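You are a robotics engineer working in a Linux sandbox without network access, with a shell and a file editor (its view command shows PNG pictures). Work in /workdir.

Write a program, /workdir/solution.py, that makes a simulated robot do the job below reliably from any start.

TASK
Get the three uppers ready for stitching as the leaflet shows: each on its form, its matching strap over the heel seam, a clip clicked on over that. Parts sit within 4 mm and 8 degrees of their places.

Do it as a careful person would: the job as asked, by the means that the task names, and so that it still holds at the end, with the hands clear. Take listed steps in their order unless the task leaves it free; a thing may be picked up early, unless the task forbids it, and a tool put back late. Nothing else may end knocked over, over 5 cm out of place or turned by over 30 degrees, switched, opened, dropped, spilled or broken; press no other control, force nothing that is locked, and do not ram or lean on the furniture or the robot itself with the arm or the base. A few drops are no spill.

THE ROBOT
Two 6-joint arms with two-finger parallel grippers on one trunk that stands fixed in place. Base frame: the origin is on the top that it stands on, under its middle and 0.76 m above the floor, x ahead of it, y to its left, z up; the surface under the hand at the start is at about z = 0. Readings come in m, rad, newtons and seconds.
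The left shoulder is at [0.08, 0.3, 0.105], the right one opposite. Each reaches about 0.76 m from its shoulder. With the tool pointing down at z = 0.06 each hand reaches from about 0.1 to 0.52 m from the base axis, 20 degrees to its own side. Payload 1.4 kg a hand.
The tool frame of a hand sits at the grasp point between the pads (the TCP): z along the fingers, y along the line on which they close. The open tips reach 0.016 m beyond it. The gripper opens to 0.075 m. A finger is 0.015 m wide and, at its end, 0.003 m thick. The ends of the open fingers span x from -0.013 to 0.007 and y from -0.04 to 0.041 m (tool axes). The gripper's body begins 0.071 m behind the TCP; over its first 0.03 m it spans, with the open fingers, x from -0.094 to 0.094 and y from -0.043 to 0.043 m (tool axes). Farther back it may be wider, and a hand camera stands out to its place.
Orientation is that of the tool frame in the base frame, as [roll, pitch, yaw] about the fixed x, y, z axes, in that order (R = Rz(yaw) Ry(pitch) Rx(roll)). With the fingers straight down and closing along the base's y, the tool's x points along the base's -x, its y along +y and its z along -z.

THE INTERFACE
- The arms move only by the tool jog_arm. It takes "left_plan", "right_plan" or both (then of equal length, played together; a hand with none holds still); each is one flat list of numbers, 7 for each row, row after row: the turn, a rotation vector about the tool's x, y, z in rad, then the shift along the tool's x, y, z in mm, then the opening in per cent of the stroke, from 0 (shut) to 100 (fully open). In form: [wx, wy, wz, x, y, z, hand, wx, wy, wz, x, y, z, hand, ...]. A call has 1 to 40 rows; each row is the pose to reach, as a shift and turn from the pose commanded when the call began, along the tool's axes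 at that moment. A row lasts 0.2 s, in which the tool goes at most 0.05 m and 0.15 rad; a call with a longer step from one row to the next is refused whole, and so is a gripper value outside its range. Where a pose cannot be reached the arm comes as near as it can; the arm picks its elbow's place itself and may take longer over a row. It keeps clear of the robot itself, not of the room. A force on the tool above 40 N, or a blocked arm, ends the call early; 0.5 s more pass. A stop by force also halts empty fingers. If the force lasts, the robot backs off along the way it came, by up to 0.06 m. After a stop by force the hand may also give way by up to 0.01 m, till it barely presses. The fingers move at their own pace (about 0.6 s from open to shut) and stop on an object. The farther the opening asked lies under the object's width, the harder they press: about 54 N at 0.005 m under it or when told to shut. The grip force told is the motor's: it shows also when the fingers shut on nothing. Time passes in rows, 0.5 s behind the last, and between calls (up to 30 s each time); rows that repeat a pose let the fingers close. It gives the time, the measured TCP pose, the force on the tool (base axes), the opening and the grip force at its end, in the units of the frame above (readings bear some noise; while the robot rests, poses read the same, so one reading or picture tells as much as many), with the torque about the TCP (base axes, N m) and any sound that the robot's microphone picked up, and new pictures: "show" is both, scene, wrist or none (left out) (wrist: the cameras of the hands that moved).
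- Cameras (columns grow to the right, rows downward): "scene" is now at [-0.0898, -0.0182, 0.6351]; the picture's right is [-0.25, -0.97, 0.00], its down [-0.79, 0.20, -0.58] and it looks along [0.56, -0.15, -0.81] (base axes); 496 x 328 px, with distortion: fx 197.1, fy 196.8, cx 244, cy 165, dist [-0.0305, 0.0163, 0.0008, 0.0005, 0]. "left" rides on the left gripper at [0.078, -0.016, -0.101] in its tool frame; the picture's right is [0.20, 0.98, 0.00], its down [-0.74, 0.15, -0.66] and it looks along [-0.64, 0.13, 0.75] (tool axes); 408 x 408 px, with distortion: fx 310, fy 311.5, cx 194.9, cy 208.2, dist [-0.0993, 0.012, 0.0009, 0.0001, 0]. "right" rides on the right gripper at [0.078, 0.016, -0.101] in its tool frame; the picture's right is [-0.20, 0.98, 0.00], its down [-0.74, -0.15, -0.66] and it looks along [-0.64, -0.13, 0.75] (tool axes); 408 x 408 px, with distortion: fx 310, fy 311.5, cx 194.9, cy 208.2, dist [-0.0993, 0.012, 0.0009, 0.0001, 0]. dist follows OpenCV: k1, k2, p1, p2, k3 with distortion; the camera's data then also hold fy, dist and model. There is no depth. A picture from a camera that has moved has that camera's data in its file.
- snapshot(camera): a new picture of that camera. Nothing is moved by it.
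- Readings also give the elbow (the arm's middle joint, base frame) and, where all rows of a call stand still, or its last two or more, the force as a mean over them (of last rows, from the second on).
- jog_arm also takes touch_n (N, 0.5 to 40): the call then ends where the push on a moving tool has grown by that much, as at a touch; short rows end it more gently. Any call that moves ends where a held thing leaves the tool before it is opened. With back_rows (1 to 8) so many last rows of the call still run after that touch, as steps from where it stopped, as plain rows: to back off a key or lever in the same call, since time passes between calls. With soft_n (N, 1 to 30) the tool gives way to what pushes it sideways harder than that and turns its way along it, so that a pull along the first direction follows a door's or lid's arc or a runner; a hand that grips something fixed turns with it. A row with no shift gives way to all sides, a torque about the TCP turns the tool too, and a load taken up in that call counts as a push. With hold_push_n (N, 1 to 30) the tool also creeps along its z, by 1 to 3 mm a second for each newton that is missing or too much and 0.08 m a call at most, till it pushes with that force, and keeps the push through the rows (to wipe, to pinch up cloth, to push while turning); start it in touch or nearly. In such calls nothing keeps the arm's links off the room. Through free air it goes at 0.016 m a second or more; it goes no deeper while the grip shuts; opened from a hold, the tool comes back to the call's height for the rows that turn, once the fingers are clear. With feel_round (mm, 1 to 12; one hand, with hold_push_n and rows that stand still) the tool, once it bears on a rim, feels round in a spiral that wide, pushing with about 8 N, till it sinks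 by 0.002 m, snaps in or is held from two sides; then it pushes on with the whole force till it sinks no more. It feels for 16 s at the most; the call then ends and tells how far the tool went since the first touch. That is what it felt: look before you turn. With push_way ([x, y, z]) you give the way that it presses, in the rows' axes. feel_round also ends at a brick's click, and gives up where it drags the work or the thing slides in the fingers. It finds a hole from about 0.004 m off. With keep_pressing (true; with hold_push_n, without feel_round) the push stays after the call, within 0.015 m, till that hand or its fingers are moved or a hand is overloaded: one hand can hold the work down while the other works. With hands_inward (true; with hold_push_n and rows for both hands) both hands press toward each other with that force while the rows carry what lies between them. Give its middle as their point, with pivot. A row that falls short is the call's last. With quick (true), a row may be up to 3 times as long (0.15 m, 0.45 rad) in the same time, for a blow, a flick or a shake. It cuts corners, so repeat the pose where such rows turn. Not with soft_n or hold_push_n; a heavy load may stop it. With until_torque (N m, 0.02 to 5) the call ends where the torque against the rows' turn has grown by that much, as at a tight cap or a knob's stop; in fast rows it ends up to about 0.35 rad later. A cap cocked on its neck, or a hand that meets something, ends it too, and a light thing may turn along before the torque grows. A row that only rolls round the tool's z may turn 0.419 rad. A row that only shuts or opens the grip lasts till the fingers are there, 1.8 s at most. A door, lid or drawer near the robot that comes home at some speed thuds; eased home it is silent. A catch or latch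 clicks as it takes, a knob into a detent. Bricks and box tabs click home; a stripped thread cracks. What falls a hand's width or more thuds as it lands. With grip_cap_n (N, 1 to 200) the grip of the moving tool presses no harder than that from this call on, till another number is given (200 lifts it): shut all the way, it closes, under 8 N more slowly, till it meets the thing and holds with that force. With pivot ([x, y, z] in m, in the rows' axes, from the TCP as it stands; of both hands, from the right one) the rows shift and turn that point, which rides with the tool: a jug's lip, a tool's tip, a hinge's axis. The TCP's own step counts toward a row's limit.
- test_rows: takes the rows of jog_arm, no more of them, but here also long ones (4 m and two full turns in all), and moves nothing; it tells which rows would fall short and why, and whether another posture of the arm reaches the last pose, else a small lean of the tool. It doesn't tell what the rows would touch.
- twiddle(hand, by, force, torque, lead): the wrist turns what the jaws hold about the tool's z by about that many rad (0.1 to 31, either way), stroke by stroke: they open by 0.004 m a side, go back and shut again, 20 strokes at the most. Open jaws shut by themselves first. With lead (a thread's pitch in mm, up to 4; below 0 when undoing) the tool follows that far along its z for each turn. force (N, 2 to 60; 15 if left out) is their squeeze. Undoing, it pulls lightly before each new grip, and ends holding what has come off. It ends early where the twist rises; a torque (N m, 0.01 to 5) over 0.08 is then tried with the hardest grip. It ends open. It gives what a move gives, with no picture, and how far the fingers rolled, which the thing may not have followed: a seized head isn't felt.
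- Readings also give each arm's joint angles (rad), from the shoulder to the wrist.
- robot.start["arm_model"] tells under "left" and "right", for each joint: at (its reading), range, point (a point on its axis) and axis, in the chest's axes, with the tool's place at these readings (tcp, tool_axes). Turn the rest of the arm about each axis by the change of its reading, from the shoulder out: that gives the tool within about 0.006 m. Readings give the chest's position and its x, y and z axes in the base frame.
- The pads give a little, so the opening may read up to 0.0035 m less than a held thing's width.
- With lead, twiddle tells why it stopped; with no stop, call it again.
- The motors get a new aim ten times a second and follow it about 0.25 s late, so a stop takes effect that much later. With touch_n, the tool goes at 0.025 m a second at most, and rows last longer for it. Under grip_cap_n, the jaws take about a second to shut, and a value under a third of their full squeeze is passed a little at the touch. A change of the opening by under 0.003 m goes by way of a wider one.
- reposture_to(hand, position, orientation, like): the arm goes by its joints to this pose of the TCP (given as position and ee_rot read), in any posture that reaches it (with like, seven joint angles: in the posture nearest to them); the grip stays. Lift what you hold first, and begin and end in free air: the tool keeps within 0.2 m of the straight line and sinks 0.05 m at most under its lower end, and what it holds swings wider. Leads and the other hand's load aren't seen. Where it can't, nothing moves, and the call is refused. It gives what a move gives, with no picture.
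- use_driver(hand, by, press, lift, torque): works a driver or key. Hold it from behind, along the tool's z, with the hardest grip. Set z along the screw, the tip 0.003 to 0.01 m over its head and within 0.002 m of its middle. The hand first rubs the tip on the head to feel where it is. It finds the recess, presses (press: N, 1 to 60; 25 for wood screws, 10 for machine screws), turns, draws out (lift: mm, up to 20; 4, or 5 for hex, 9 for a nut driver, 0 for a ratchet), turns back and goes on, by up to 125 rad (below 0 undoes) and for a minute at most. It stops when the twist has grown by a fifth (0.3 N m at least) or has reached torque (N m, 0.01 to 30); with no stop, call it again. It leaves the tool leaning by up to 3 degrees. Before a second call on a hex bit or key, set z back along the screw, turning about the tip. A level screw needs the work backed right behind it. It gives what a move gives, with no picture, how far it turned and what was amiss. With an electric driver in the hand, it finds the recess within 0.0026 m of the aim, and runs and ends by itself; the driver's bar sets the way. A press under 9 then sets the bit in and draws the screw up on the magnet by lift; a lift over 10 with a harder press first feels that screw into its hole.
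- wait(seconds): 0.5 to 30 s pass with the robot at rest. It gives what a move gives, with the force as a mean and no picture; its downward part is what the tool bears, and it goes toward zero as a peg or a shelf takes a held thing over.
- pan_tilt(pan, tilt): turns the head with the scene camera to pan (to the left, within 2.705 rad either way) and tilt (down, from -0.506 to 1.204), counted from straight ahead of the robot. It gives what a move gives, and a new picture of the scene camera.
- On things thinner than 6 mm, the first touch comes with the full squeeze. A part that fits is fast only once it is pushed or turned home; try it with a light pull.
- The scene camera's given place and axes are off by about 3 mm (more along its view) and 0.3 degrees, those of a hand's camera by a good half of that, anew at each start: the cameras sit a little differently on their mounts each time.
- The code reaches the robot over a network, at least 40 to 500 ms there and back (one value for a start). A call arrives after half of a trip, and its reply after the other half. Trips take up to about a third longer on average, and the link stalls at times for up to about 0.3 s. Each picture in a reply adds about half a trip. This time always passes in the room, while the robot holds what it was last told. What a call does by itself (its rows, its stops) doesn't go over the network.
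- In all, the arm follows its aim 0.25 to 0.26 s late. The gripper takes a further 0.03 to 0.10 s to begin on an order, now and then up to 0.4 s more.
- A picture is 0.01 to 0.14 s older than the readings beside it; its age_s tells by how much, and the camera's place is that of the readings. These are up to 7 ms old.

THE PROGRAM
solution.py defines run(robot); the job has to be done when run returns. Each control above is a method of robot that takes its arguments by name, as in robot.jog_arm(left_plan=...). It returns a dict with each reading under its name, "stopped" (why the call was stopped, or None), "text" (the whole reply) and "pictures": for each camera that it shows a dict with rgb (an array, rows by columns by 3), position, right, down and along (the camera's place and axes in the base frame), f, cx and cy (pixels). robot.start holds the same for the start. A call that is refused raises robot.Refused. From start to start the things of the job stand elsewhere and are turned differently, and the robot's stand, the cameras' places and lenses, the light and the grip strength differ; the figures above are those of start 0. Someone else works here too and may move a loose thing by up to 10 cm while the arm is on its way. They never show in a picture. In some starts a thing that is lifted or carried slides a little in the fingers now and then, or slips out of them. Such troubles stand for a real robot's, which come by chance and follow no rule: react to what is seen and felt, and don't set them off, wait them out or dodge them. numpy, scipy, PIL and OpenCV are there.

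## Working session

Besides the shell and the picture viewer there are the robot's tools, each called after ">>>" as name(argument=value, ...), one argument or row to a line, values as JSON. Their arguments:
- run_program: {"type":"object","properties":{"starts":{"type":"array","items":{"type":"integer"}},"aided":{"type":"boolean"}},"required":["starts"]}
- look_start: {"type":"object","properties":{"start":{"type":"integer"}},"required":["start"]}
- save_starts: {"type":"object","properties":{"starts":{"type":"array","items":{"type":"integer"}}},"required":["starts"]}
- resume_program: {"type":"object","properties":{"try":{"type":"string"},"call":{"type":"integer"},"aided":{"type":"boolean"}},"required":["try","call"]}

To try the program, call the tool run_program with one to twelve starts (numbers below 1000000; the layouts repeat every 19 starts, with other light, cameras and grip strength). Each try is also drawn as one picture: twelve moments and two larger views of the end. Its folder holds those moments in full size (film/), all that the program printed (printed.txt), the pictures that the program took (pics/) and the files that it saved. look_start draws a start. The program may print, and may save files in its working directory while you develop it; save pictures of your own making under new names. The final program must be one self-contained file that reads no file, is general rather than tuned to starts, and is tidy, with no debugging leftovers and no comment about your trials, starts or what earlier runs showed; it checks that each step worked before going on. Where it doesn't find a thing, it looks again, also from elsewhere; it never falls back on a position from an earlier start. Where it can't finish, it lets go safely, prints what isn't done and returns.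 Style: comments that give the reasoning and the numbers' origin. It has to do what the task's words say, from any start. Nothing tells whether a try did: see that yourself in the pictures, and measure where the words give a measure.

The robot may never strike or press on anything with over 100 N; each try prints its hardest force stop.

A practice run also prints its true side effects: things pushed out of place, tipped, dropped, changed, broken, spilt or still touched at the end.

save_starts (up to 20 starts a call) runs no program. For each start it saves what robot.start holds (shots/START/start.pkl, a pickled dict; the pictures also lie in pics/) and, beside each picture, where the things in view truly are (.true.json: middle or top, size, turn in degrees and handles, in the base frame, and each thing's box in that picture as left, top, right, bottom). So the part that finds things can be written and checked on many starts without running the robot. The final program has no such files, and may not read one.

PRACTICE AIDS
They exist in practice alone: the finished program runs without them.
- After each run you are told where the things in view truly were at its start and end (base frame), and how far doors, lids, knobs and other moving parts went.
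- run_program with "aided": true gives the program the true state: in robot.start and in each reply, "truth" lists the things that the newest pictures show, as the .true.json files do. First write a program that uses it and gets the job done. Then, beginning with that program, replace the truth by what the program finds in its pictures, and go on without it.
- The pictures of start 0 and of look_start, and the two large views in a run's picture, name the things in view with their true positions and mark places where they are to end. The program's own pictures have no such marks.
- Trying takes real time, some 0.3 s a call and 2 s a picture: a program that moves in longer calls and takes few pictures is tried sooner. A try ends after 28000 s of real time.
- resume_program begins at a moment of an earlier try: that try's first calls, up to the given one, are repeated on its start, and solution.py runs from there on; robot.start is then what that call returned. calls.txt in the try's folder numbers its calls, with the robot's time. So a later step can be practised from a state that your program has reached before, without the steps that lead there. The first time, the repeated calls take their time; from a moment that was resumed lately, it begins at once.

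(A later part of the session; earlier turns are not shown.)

>>> run_program(
  starts=[88,89,90,91,92,93,94,76,77,78],
)

```text
start 88: the program ran to its end; ended at 774 s after 455 calls; force stops 0; side effects: none; picture: runs/031_start88/film.png
truly, at the start (base frame, m): red moulded upper middle [0.532, -0.549, 0.027], turned -171.0 degrees; red folded strap middle [0.166, -0.577, 0.043], turned -95.0 degrees; black moulded upper middle [0.334, 0.008, 0.028], turned -87.0 degrees; black folded strap middle [0.174, -0.483, 0.043], turned -95.0 degrees; blue moulded upper middle [0.332, 0.213, 0.029], turned -138.0 degrees; blue folded strap middle [0.17, -0.53, 0.043], turned -95.0 degrees; binding clip middle [0.125, -0.479, 0.04], turned -95.0 degrees; binding clip middle [0.12, -0.526, 0.04], turned -95.0 degrees; binding clip middle [0.116, -0.572, 0.04], turned -95.0 degrees; gel heel pad middle [0.375, 0.47, 0.018], turned -90.0 degrees; white bow middle [0.45, 0.475, 0.005], turned -82.0 degrees; leaflet middle [0.595, -0.179, 0.135], turned -87.0 degrees; parts rest middle [0.3, 0.512, 0.008], turned -90.0 degrees; right insole middle [0.295, 0.55, 0.017], turned -90.0 degrees; strap holder middle [0.145, -0.528, 0.032], turned -95.0 degrees
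truly, at the end (base frame, m): red moulded upper middle [0.34, -0.116, 0.039], turned -89.0 degrees; black moulded upper middle [0.343, -0.229, 0.04], turned -90.0 degrees; blue moulded upper middle [0.346, -0.344, 0.041], turned -90.0 degrees; blue folded strap middle [0.225, -0.342, 0.049], turned -92.0 degrees; binding clip middle [0.226, -0.117, 0.068], turned 89.0 degrees; binding clip middle [0.225, -0.229, 0.07], turned 90.0 degrees; binding clip middle [0.225, -0.344, 0.072], turned -92.0 degrees; strap holder middle [0.145, -0.528, 0.032], turned -95.0 degrees
All three uppers are ready for stitching.

start 89: the program ran to its end; ended at 654 s after 433 calls; force stops 0; side effects: none; picture: runs/031_start89/film.png
truly, at the start (base frame, m): red moulded upper middle [0.445, -0.597, 0.027], turned 166.0 degrees; red folded strap middle [0.154, -0.58, 0.043], turned -98.0 degrees; black moulded upper middle [0.361, 0.02, 0.028], turned -90.0 degrees; black folded strap middle [0.166, -0.487, 0.043], turned -98.0 degrees; blue moulded upper middle [0.296, 0.147, 0.029], turned -101.0 degrees; blue folded strap middle [0.16, -0.534, 0.043], turned -98.0 degrees; binding clip middle [0.116, -0.481, 0.04], turned -98.0 degrees; binding clip middle [0.11, -0.527, 0.04], turned -98.0 degrees; binding clip middle [0.104, -0.574, 0.04], turned -98.0 degrees; leaflet middle [0.595, -0.235, 0.135], turned -89.0 degrees; gel heel pad middle [0.375, 0.47, 0.018], turned -90.0 degrees; white bow middle [0.45, 0.475, 0.005], turned -82.0 degrees; parts rest middle [0.3, 0.512, 0.008], turned -90.0 degrees; right insole middle [0.295, 0.55, 0.017], turned -90.0 degrees; strap holder middle [0.135, -0.53, 0.032], turned -98.0 degrees
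truly, at the end (base frame, m): red moulded upper middle [0.34, -0.114, 0.039], turned -90.0 degrees; black moulded upper middle [0.343, -0.23, 0.04], turned -90.0 degrees; blue moulded upper middle [0.347, -0.345, 0.041], turned -90.0 degrees; blue folded strap middle [0.226, -0.343, 0.049], turned -92.0 degrees; binding clip middle [0.225, -0.115, 0.068], turned 89.0 degrees; binding clip middle [0.226, -0.23, 0.07], turned -92.0 degrees; binding clip middle [0.226, -0.344, 0.072], turned -92.0 degrees; forefoot cushion middle [0.313, 0.47, 0.017], turned -90.0 degrees; steel shank middle [0.24, 0.47, 0.017], turned -90.0 degrees; gel heel pad middle [0.375, 0.47, 0.018], turned -90.0 degrees; parts rest middle [0.3, 0.512, 0.008], turned -90.0 degrees; right insole middle [0.295, 0.55, 0.017], turned -90.0 degrees; strap holder middle [0.135, -0.53, 0.032], turned -98.0 degrees; white bow middle [0.45, 0.475, 0.005], turned -82.0 degrees; right cup sole middle [0.3, 0.647, 0.007], turned -88.0 degrees; low heel middle [0.458, 0.647, 0.007], turned -86.0 degrees
red upper has left the fingers. | black strap has left the fingers. | All three uppers are ready for stitching.

start 90: the program ran to its end; ended at 684 s after 373 calls; force stops 0; side effects: none; picture: runs/031_start90/film.png
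truly, at the start (base frame, m): red folded strap middle [0.186, -0.662, 0.043], turned -127.0 degrees; black moulded upper middle [0.199, -0.025, 0.028], turned -74.0 degrees; black folded strap middle [0.243, -0.586, 0.043], turned -127.0 degrees; blue moulded upper middle [0.133, 0.143, 0.029], turned 109.0 degrees; blue folded strap middle [0.214, -0.624, 0.043], turned -127.0 degrees; binding clip middle [0.202, -0.556, 0.04], turned -127.0 degrees; binding clip middle [0.174, -0.594, 0.04], turned -127.0 degrees; binding clip middle [0.146, -0.632, 0.04], turned -127.0 degrees; leaflet middle [0.551, -0.243, 0.135], turned -92.0 degrees; white bow middle [0.4, 0.425, 0.005], turned -82.0 degrees; gel heel pad middle [0.325, 0.42, 0.018], turned -90.0 degrees; forefoot cushion middle [0.263, 0.42, 0.017], turned -90.0 degrees; parts rest middle [0.25, 0.462, 0.008], turned -90.0 degrees; right insole middle [0.245, 0.5, 0.017], turned -90.0 degrees; right cup sole middle [0.25, 0.597, 0.007], turned -88.0 degrees; strap holder middle [0.194, -0.609, 0.032], turned -127.0 degrees
truly, at the end (base frame, m): red moulded upper middle [0.29, -0.165, 0.039], turned -89.0 degrees; black moulded upper middle [0.293, -0.279, 0.04], turned -90.0 degrees; blue moulded upper middle [0.296, -0.394, 0.041], turned -90.0 degrees; binding clip middle [0.176, -0.166, 0.068], turned 90.0 degrees; binding clip middle [0.175, -0.279, 0.07], turned 90.0 degrees; binding clip middle [0.175, -0.394, 0.072], turned -92.0 degrees; gel heel pad middle [0.325, 0.42, 0.018], turned -90.0 degrees; forefoot cushion middle [0.263, 0.42, 0.017], turned -90.0 degrees; parts rest middle [0.25, 0.462, 0.008], turned -90.0 degrees; strap holder middle [0.194, -0.609, 0.032], turned -127.0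 degrees; white bow middle [0.4, 0.425, 0.005], turned -82.0 degrees; leaflet middle [0.551, -0.243, 0.135], turned -92.0 degrees
All three uppers are ready for stitching.

start 91: the program ran to its end; ended at 637 s after 472 calls; force stops 0; side effects: none; picture: runs/031_start91/film.png
truly, at the start (base frame, m): red moulded upper middle [0.348, -0.568, 0.027], turned 160.0 degrees; red folded strap middle [0.165, -0.55, 0.043], turned -80.0 degrees; black moulded upper middle [0.291, 0.025, 0.028], turned -86.0 degrees; black folded strap middle [0.149, -0.457, 0.043], turned -80.0 degrees; blue moulded upper middle [0.322, 0.221, 0.029], turned -86.0 degrees; blue folded strap middle [0.157, -0.503, 0.043], turned -80.0 degrees; binding clip middle [0.1, -0.465, 0.04], turned -80.0 degrees; binding clip middle [0.108, -0.512, 0.04], turned -80.0 degrees; binding clip middle [0.115, -0.558, 0.04], turned -80.0 degrees; leaflet middle [0.592, -0.234, 0.135], turned -90.0 degrees; gel heel pad middle [0.375, 0.47, 0.018], turned -90.0 degrees; white bow middle [0.45, 0.475, 0.005], turned -82.0 degrees; parts rest middle [0.3, 0.512, 0.008], turned -90.0 degrees; right insole middle [0.295, 0.55, 0.017], turned -90.0 degrees; strap holder middle [0.132, -0.508, 0.032], turned -80.0 degrees; right cup sole middle [0.3, 0.647, 0.007], turned -88.0 degrees
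truly, at the end (base frame, m): red moulded upper middle [0.34, -0.115, 0.039], turned -90.0 degrees; black moulded upper middle [0.343, -0.229, 0.04], turned -90.0 degrees; black folded strap middle [0.226, -0.228, 0.047], turned -90.0 degrees; blue moulded upper middle [0.347, -0.344, 0.041], turned -90.0 degrees; blue folded strap middle [0.226, -0.343, 0.049], turned -92.0 degrees; binding clip middle [0.225, -0.115, 0.068], turned 90.0 degrees; binding clip middle [0.226, -0.229, 0.07], turned 90.0 degrees; binding clip middle [0.226, -0.344, 0.072], turned -91.0 degrees; forefoot cushion middle [0.313, 0.47, 0.017], turned -90.0 degrees; steel shank middle [0.24, 0.47, 0.017], turned -90.0 degrees; gel heel pad middle [0.375, 0.47, 0.018], turned -90.0 degrees; parts rest middle [0.3, 0.512, 0.008], turned -90.0 degrees; right insole middle [0.295, 0.55, 0.017], turned -90.0 degrees; strap holder middle [0.132, -0.508, 0.032], turned -81.0 degrees; white bow middle [0.45, 0.475, 0.005], turned -82.0 degrees; right cup sole middle [0.3, 0.647, 0.007], turned -88.0 degrees
black upper has left the fingers. | All three uppers are ready for stitching.

start 92: the program ran to its end; ended at 595 s after 373 calls; force stops 0; side effects: none; picture: runs/031_start92/film.png
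truly, at the start (base frame, m): red moulded upper middle [0.437, -0.55, 0.027], turned 171.0 degrees; red folded strap middle [0.259, -0.636, 0.043], turned -117.0 degrees; black moulded upper middle [0.28, 0.012, 0.028], turned -88.0 degrees; black folded strap middle [0.301, -0.552, 0.043], turned -117.0 degrees; blue moulded upper middle [0.258, 0.216, 0.029], turned -100.0 degrees; blue folded strap middle [0.28, -0.594, 0.043], turned -117.0 degrees; binding clip middle [0.257, -0.529, 0.04], turned -117.0 degrees; binding clip middle [0.235, -0.571, 0.04], turned -117.0 degrees; binding clip middle [0.214, -0.613, 0.04], turned -117.0 degrees; gel heel pad middle [0.375, 0.47, 0.018], turned -90.0 degrees; white bow middle [0.45, 0.475, 0.005], turned -82.0 degrees; leaflet middle [0.606, -0.203, 0.135], turned -90.0 degrees; parts rest middle [0.3, 0.512, 0.008], turned -90.0 degrees; strap holder middle [0.258, -0.583, 0.032], turned -117.0 degrees
truly, at the end (base frame, m): red moulded upper middle [0.34, -0.114, 0.039], turned -90.0 degrees; red folded strap middle [0.225, -0.116, 0.046], turned -89.0 degrees; black moulded upper middle [0.344, -0.231, 0.04], turned -90.0 degrees; blue moulded upper middle [0.346, -0.344, 0.041], turned -90.0 degrees; binding clip middle [0.225, -0.115, 0.068], turned -90.0 degrees; binding clip middle [0.226, -0.23, 0.07], turned 91.0 degrees; binding clip middle [0.226, -0.345, 0.072], turned -91.0 degrees; gel heel pad middle [0.375, 0.47, 0.018], turned -90.0 degrees; strap holder middle [0.258, -0.583, 0.032], turned -117.0 degrees; parts rest middle [0.3, 0.512, 0.008], turned -90.0 degrees; white bow middle [0.45, 0.475, 0.005], turned -82.0 degrees
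solution.py:382: RuntimeWarning: divide by zero encountered in divide
  z = 1 / (some[ray] * duals.sum(0)[face]).sum(1)
All three uppers are ready for stitching.

start 93: the program ran to its end; ended at 654 s after 426 calls; force stops 0; side effects: none; picture: runs/031_start93/film.png
truly, at the start (base frame, m): red moulded upper middle [0.427, -0.583, 0.027], turned -165.0 degrees; red folded strap middle [0.169, -0.558, 0.043], turned -103.0 degrees; black moulded upper middle [0.295, 0.052, 0.028], turned -77.0 degrees; black folded strap middle [0.191, -0.467, 0.043], turned -103.0 degrees; blue moulded upper middle [0.302, 0.227, 0.029], turned -83.0 degrees; blue folded strap middle [0.18, -0.513, 0.043], turned -103.0 degrees; binding clip middle [0.142, -0.455, 0.04], turned -103.0 degrees; binding clip middle [0.131, -0.501, 0.04], turned -103.0 degrees; binding clip middle [0.12, -0.547, 0.04], turned -103.0 degrees; leaflet middle [0.549, -0.226, 0.135], turned -90.0 degrees; white bow middle [0.4, 0.475, 0.005], turned -82.0 degrees; parts rest middle [0.25, 0.512, 0.008], turned -90.0 degrees; steel shank middle [0.19, 0.47, 0.017], turned -90.0 degrees; right insole middle [0.245, 0.55, 0.017], turned -90.0 degrees; strap holder middle [0.155, -0.507, 0.032], turned -103.0 degrees; right cup sole middle [0.25, 0.647, 0.007], turned -88.0 degrees
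truly, at the end (base frame, m): red moulded upper middle [0.291, -0.115, 0.039], turned -89.0 degrees; red folded strap middle [0.176, -0.117, 0.046], turned -89.0 degrees; black moulded upper middle [0.293, -0.23, 0.04], turned -90.0 degrees; blue moulded upper middle [0.296, -0.344, 0.041], turned -90.0 degrees; binding clip middle [0.176, -0.116, 0.068], turned 89.0 degrees; binding clip middle [0.175, -0.23, 0.07], turned 89.0 degrees; binding clip middle [0.175, -0.344, 0.072], turned -90.0 degrees; strap holder middle [0.155, -0.507, 0.032], turned -103.0 degrees; white bow middle [0.4, 0.475, 0.005], turned -82.0 degrees; leaflet middle [0.549, -0.226, 0.135], turned -90.0 degrees
All three uppers are ready for stitching.

start 94: the program ran to its end; ended at 549 s after 358 calls; force stops 0; side effects: none; picture: runs/031_start94/film.png
truly, at the start (base frame, m): red moulded upper middle [0.431, -0.67, 0.027], turned -161.0 degrees; red folded strap middle [0.303, -0.648, 0.043], turned -76.0 degrees; black moulded upper middle [0.286, -0.081, 0.028], turned -87.0 degrees; black folded strap middle [0.28, -0.557, 0.043], turned -76.0 degrees; blue moulded upper middle [0.206, 0.082, 0.029], turned -112.0 degrees; blue folded strap middle [0.291, -0.602, 0.043], turned -76.0 degrees; binding clip middle [0.231, -0.569, 0.04], turned -76.0 degrees; binding clip middle [0.243, -0.615, 0.04], turned -76.0 degrees; binding clip middle [0.254, -0.66, 0.04], turned -76.0 degrees; gel heel pad middle [0.375, 0.37, 0.018], turned -90.0 degrees; white bow middle [0.45, 0.375, 0.005], turned -82.0 degrees; forefoot cushion middle [0.313, 0.37, 0.017], turned -90.0 degrees; parts rest middle [0.3, 0.412, 0.008], turned -90.0 degrees; leaflet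 middle [0.592, -0.312, 0.135], turned -91.0 degrees; steel shank middle [0.24, 0.37, 0.017], turned -90.0 degrees; right insole middle [0.295, 0.45, 0.017], turned -90.0 degrees
truly, at the end (base frame, m): red moulded upper middle [0.341, -0.215, 0.039], turned -90.0 degrees; black moulded upper middle [0.344, -0.331, 0.04], turned -90.0 degrees; blue moulded upper middle [0.348, -0.445, 0.041], turned -90.0 degrees; binding clip middle [0.226, -0.216, 0.068], turned 90.0 degrees; binding clip middle [0.226, -0.331, 0.07], turned -92.0 degrees; binding clip middle [0.227, -0.445, 0.072], turned -92.0 degrees; right insole middle [0.295, 0.45, 0.017], turned -90.0 degrees; parts rest middle [0.3, 0.412, 0.008], turned -90.0 degrees; forefoot cushion middle [0.313, 0.37, 0.017], turned -90.0 degrees; strap holder middle [0.266, -0.609, 0.032], turned -76.0 degrees; steel shank middle [0.24, 0.37, 0.017], turned -90.0 degrees; gel heel pad middle [0.375, 0.37, 0.018], turned -90.0 degrees; white bow middle [0.45, 0.375, 0.005], turned -82.0 degrees; low heel middle [0.458, 0.547, 0.007], turned -86.0 degrees; leaflet middle [0.592, -0.312, 0.135], turned -91.0 degrees; leaflet middle [0.594, 0.8, 0.133], turned -90.0 degrees
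All three uppers are ready for stitching.

start 76: the program ran to its end; ended at 683 s after 409 calls; force stops 0; side effects: none; picture: runs/031_start76/film.png
truly, at the start (base frame, m): red moulded upper middle [0.389, -0.581, 0.027], turned -158.0 degrees; red folded strap middle [0.25, -0.627, 0.043], turned -94.0 degrees; black moulded upper middle [0.319, 0.006, 0.028], turned -88.0 degrees; black folded strap middle [0.257, -0.534, 0.043], turned -94.0 degrees; blue moulded upper middle [0.364, 0.168, 0.029], turned -85.0 degrees; blue folded strap middle [0.253, -0.581, 0.043], turned -94.0 degrees; binding clip middle [0.207, -0.53, 0.04], turned -94.0 degrees; binding clip middle [0.204, -0.577, 0.04], turned -94.0 degrees; binding clip middle [0.2, -0.624, 0.04], turned -94.0 degrees; gel heel pad middle [0.375, 0.47, 0.018], turned -90.0 degrees; leaflet middle [0.598, -0.216, 0.135], turned -88.0 degrees; forefoot cushion middle [0.313, 0.47, 0.017], turned -90.0 degrees; white bow middle [0.45, 0.475, 0.005], turned -82.0 degrees; parts rest middle [0.3, 0.512, 0.008], turned -90.0 degrees; right insole middle [0.295, 0.55, 0.017], turned -90.0 degrees; strap holder middle [0.228, -0.579, 0.032], turned -94.0 degrees
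truly, at the end (base frame, m): red moulded upper middle [0.341, -0.115, 0.039], turned -90.0 degrees; black moulded upper middle [0.343, -0.23, 0.04], turned -90.0 degrees; black folded strap middle [0.226, -0.229, 0.047], turned -90.0 degrees; blue moulded upper middle [0.347, -0.345, 0.041], turned -90.0 degrees; binding clip middle [0.227, -0.114, 0.068], turned 90.0 degrees; binding clip middle [0.226, -0.23, 0.07], turned 90.0 degrees; binding clip middle [0.226, -0.345, 0.072], turned -92.0 degrees; strap holder middle [0.228, -0.579, 0.032], turned -94.0 degrees; gel heel pad middle [0.375, 0.47, 0.018], turned -90.0 degrees; parts rest middle [0.3, 0.512, 0.008], turned -90.0 degrees; white bow middle [0.45, 0.475, 0.005], turned -82.0 degrees
All three uppers are ready for stitching.

start 77: the program ran to its end; ended at 547 s after 376 calls; force stops 0; side effects: none; picture: runs/031_start77/film.png
truly, at the start (base frame, m): red moulded upper middle [0.467, -0.684, 0.027], turned 173.0 degrees; black moulded upper middle [0.351, -0.07, 0.028], turned -89.0 degrees; blue moulded upper middle [0.195, 0.117, 0.029], turned 61.0 degrees; binding clip middle [0.208, -0.651, 0.04], turned -55.0 degrees; gel heel pad middle [0.375, 0.37, 0.018], turned -90.0 degrees; white bow middle [0.45, 0.375, 0.005], turned -82.0 degrees; forefoot cushion middle [0.313, 0.37, 0.017], turned -90.0 degrees; parts rest middle [0.3, 0.412, 0.008], turned -90.0 degrees; leaflet middle [0.593, -0.297, 0.135], turned -89.0 degrees; steel shank middle [0.24, 0.37, 0.017], turned -90.0 degrees; right insole middle [0.295, 0.45, 0.017], turned -90.0 degrees; low heel middle [0.458, 0.547, 0.007], turned -86.0 degrees; right cup sole middle [0.3, 0.547,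 0.007], turned -88.0 degrees; strap holder middle [0.255, -0.675, 0.032], turned -55.0 degrees
truly, at the end (base frame, m): red moulded upper middle [0.34, -0.215, 0.039], turned -90.0 degrees; black moulded upper middle [0.343, -0.329, 0.04], turned -90.0 degrees; blue moulded upper middle [0.348, -0.446, 0.041], turned -91.0 degrees; binding clip middle [0.226, -0.215, 0.068], turned 90.0 degrees; binding clip middle [0.226, -0.329, 0.07], turned -93.0 degrees; binding clip middle [0.227, -0.444, 0.072], turned -92.0 degrees; right insole middle [0.295, 0.45, 0.017], turned -90.0 degrees; parts rest middle [0.3, 0.412, 0.008], turned -90.0 degrees; forefoot cushion middle [0.313, 0.37, 0.017], turned -90.0 degrees; gel heel pad middle [0.375, 0.37, 0.018], turned -90.0 degrees; steel shank middle [0.24, 0.37, 0.017], turned -90.0 degrees; strap holder middle [0.255, -0.675, 0.032], turned -55.0 degrees; white bow middle [0.45, 0.375, 0.005], turned -82.0 degrees; low heel middle [0.458, 0.547, 0.007], turned -86.0 degrees; leaflet middle [0.593, -0.297, 0.135], turned -89.0 degrees; leaflet middle [0.594, 0.8, 0.133], turned -90.0 degrees
All three uppers are ready for stitching.

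start 78: the program ran to its end; ended at 589 s after 436 calls; force stops 0; side effects: none; picture: runs/031_start78/film.png
truly, at the start (base frame, m): red moulded upper middle [0.405, -0.665, 0.027], turned -177.0 degrees; red folded strap middle [0.306, -0.705, 0.043], turned -61.0 degrees; black moulded upper middle [0.313, -0.087, 0.028], turned -87.0 degrees; black folded strap middle [0.261, -0.622, 0.043], turned -61.0 degrees; blue moulded upper middle [0.298, 0.133, 0.029], turned -148.0 degrees; blue folded strap middle [0.284, -0.663, 0.043], turned -61.0 degrees; binding clip middle [0.217, -0.646, 0.04], turned -61.0 degrees; binding clip middle [0.24, -0.687, 0.04], turned -61.0 degrees; binding clip middle [0.262, -0.729, 0.04], turned -61.0 degrees; gel heel pad middle [0.375, 0.37, 0.018], turned -90.0 degrees; white bow middle [0.45, 0.375, 0.005], turned -82.0 degrees; forefoot cushion middle [0.313, 0.37, 0.017], turned -90.0 degrees; parts rest middle [0.3, 0.412, 0.008], turned -90.0 degrees; steel shank middle [0.24, 0.37, 0.017], turned -90.0 degrees; leaflet middle [0.594, -0.36, 0.135], turned -88.0 degrees; right insole middle [0.295, 0.45, 0.017], turned -90.0 degrees
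truly, at the end (base frame, m): red moulded upper middle [0.342, -0.215, 0.039], turned -90.0 degrees; red folded strap middle [0.227, -0.213, 0.046], turned -90.0 degrees; black moulded upper middle [0.343, -0.329, 0.04], turned -90.0 degrees; black folded strap middle [0.225, -0.327, 0.047], turned -91.0 degrees; blue moulded upper middle [0.347, -0.445, 0.041], turned -91.0 degrees; blue folded strap middle [0.227, -0.443, 0.049], turned -93.0 degrees; binding clip middle [0.228, -0.214, 0.068], turned 91.0 degrees; binding clip middle [0.225, -0.329, 0.07], turned -92.0 degrees; binding clip middle [0.227, -0.444, 0.072], turned -93.0 degrees; right insole middle [0.295, 0.45, 0.017], turned -90.0 degrees; parts rest middle [0.3, 0.412, 0.008], turned -90.0 degrees; forefoot cushion middle [0.313, 0.37, 0.017], turned -90.0 degrees; gel heel pad middle [0.375, 0.37, 0.018], turned -90.0 degrees; strap holder middle [0.261, -0.675, 0.032], turned -61.0 degrees; low heel middle [0.458, 0.547, 0.007], turned -86.0 degrees; white bow middle [0.45, 0.375, 0.005], turned -82.0 degrees
clip did not go home. | All three uppers are ready for stitching.
```

```bash
cd /workdir; ls runs/031_start88 runs/031_start88/film; grep -h "^## inspect" runs/031_start78/trace.txt | tail -3 | cut -c1-200; grep -B28 "did not go home" runs/031_start78/trace.txt | cut -c1-150 | head -34
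```

```text
runs/031_start88:
calls.txt
film
film.png
log.pkl
pics
printed.txt
solution.py
states.pkl
trace.txt

runs/031_start88/film:
00_0s.png
01_40s.png
02_82s.png
03_106s.png
04_138s.png
05_176s.png
06_257s.png
07_318s.png
08_396s.png
09_493s.png
10_686s.png
11_774s.png
## inspect red upper [-0.4  1.5  0.   0.   0.  -0.5] red strap [-1.   0.6 -0.1 -0.4  0.1  0.4] clip [   0.5    0.6    1.5    1.5   -1.  -178. ]
## inspect black upper [-0.6 -0.2  0.   0.   0.  -0.5] black strap [-1.6  0.3 -0.1  0.3  0.6 -0.4] clip [ 0.4  0.3  1.3 -0.2 -0.6 -2. ]
## inspect blue upper [ 0.2  1.2  0.   0.   0.  -0.8] blue strap [-1.4  0.7 -0.2 -0.1 -0.6 -0.9] clip [ 0.4  0.7  1.5 -0.5 -0.7 -1.8]
c376 t529 r n1 [ 219.5 -439.   100.1] F [-0.2  0.3 -0.5] w5.0
c377 t529 r n1 [ 220.4 -439.3   98.2] F [ 0.3 -0.6  0.7] w5.0
c378 t530 r n1 [ 219.4 -438.9   95.5] F [ 0.5 -0.5  0. ] w5.0
c379 t531 r n1 [ 219.4 -439.1   93.9] F [ 0.8 -0.7  1.2] w5.0
c380 t532 r n1 [ 219.1 -439.6   92.3] F [ 0.7 -1.1  2.8] w5.0
c381 t532 r n1 [ 219.6 -439.1   92.1] F [0.1 0.3 2.1] w5.0
c382 t533 r n1 [ 219.4 -439.3   92. ] F [ 0.6 -0.1  4.3] w5.0
c383 t534 r n1 [ 219.7 -438.7   92. ] F [-2.   0.   7.2] w5.0
c384 t535 r n1 [ 219.3 -439.3   91.7] F [0.2 0.1 8. ] w5.0
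c385 t536 r n1 [ 219.4 -439.    91.6] F [-0.5 -0.7  9.9] w5.0
c386 t536 r n1 [ 219.5 -439.    91.4] F [-1.3  1.1  9.4] w5.0
c387 t537 r n1 [ 219.3 -439.3   91.3] F [-0.3  1.6 11.9] w5.0
c388 t538 r n1 [ 219.2 -439.3   91.3] F [-1.1 -0.7 14. ] w5.0
c389 t539 r n1 [ 219.4 -439.    91.2] F [-2.3  1.2 13.8] w5.0
c390 t540 r n1 [ 219.5 -439.    91.1] F [-1.4 -0.1 14.4] w5.0
c391 t540 r n1 [ 219.6 -439.    91. ] F [-2.6  0.7 16.4] w5.0
c392 t541 r n1 [ 219.9 -438.5   92. ] F [-0.8  0.8 -0.8] w5.0
c393 t542 r n1 [ 218.9 -437.3   92.4] F [ 0.  -0.6 -0.1] w5.0
c394 t542 r n1 [ 219.5 -438.    95.5] F [ 0.3 -0.2 -1.7] w5.0
c395 t543 r n1 [ 218.9 -438.6  101.7] F [-1.5  0.4  0. ] w5.0
c396 t544 r n1 [ 220.7 -439.1  105.4] F [-0.6 -0.3 -0.4] w5.0
c397 t545 r n1 [ 218.9 -438.4  105.9] F [-1.1 -0.6 -0.4] w5.0
c398 t546 r n1 [ 221.  -438.6  109.8] F [-1.1 -0.5 -0.6] w5.0
c399 t546 r n1 [ 219.2 -438.6  113.7] F [ 0.9  0.7 -0.1] w5.0
c400 t547 r n1 [ 220.  -438.4  115.8] F [-0.3  0.1  0.1] w5.0
c401 t548 r n1 [ 219.1 -437.4  117.5] F [-0.5 -0.6 -0.3] w5.0
  fit78 c402 blue upper:278/281 blue strap:32/43 board:56/60 cam [ 0. -0. -0. -0.  0. -0.]
c403 t550 r n2 [ 219.  -437.3  125.9] F [ 0.7 -0.7 -0.9] w5.0
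## Trouble: the clip did not go home.
```

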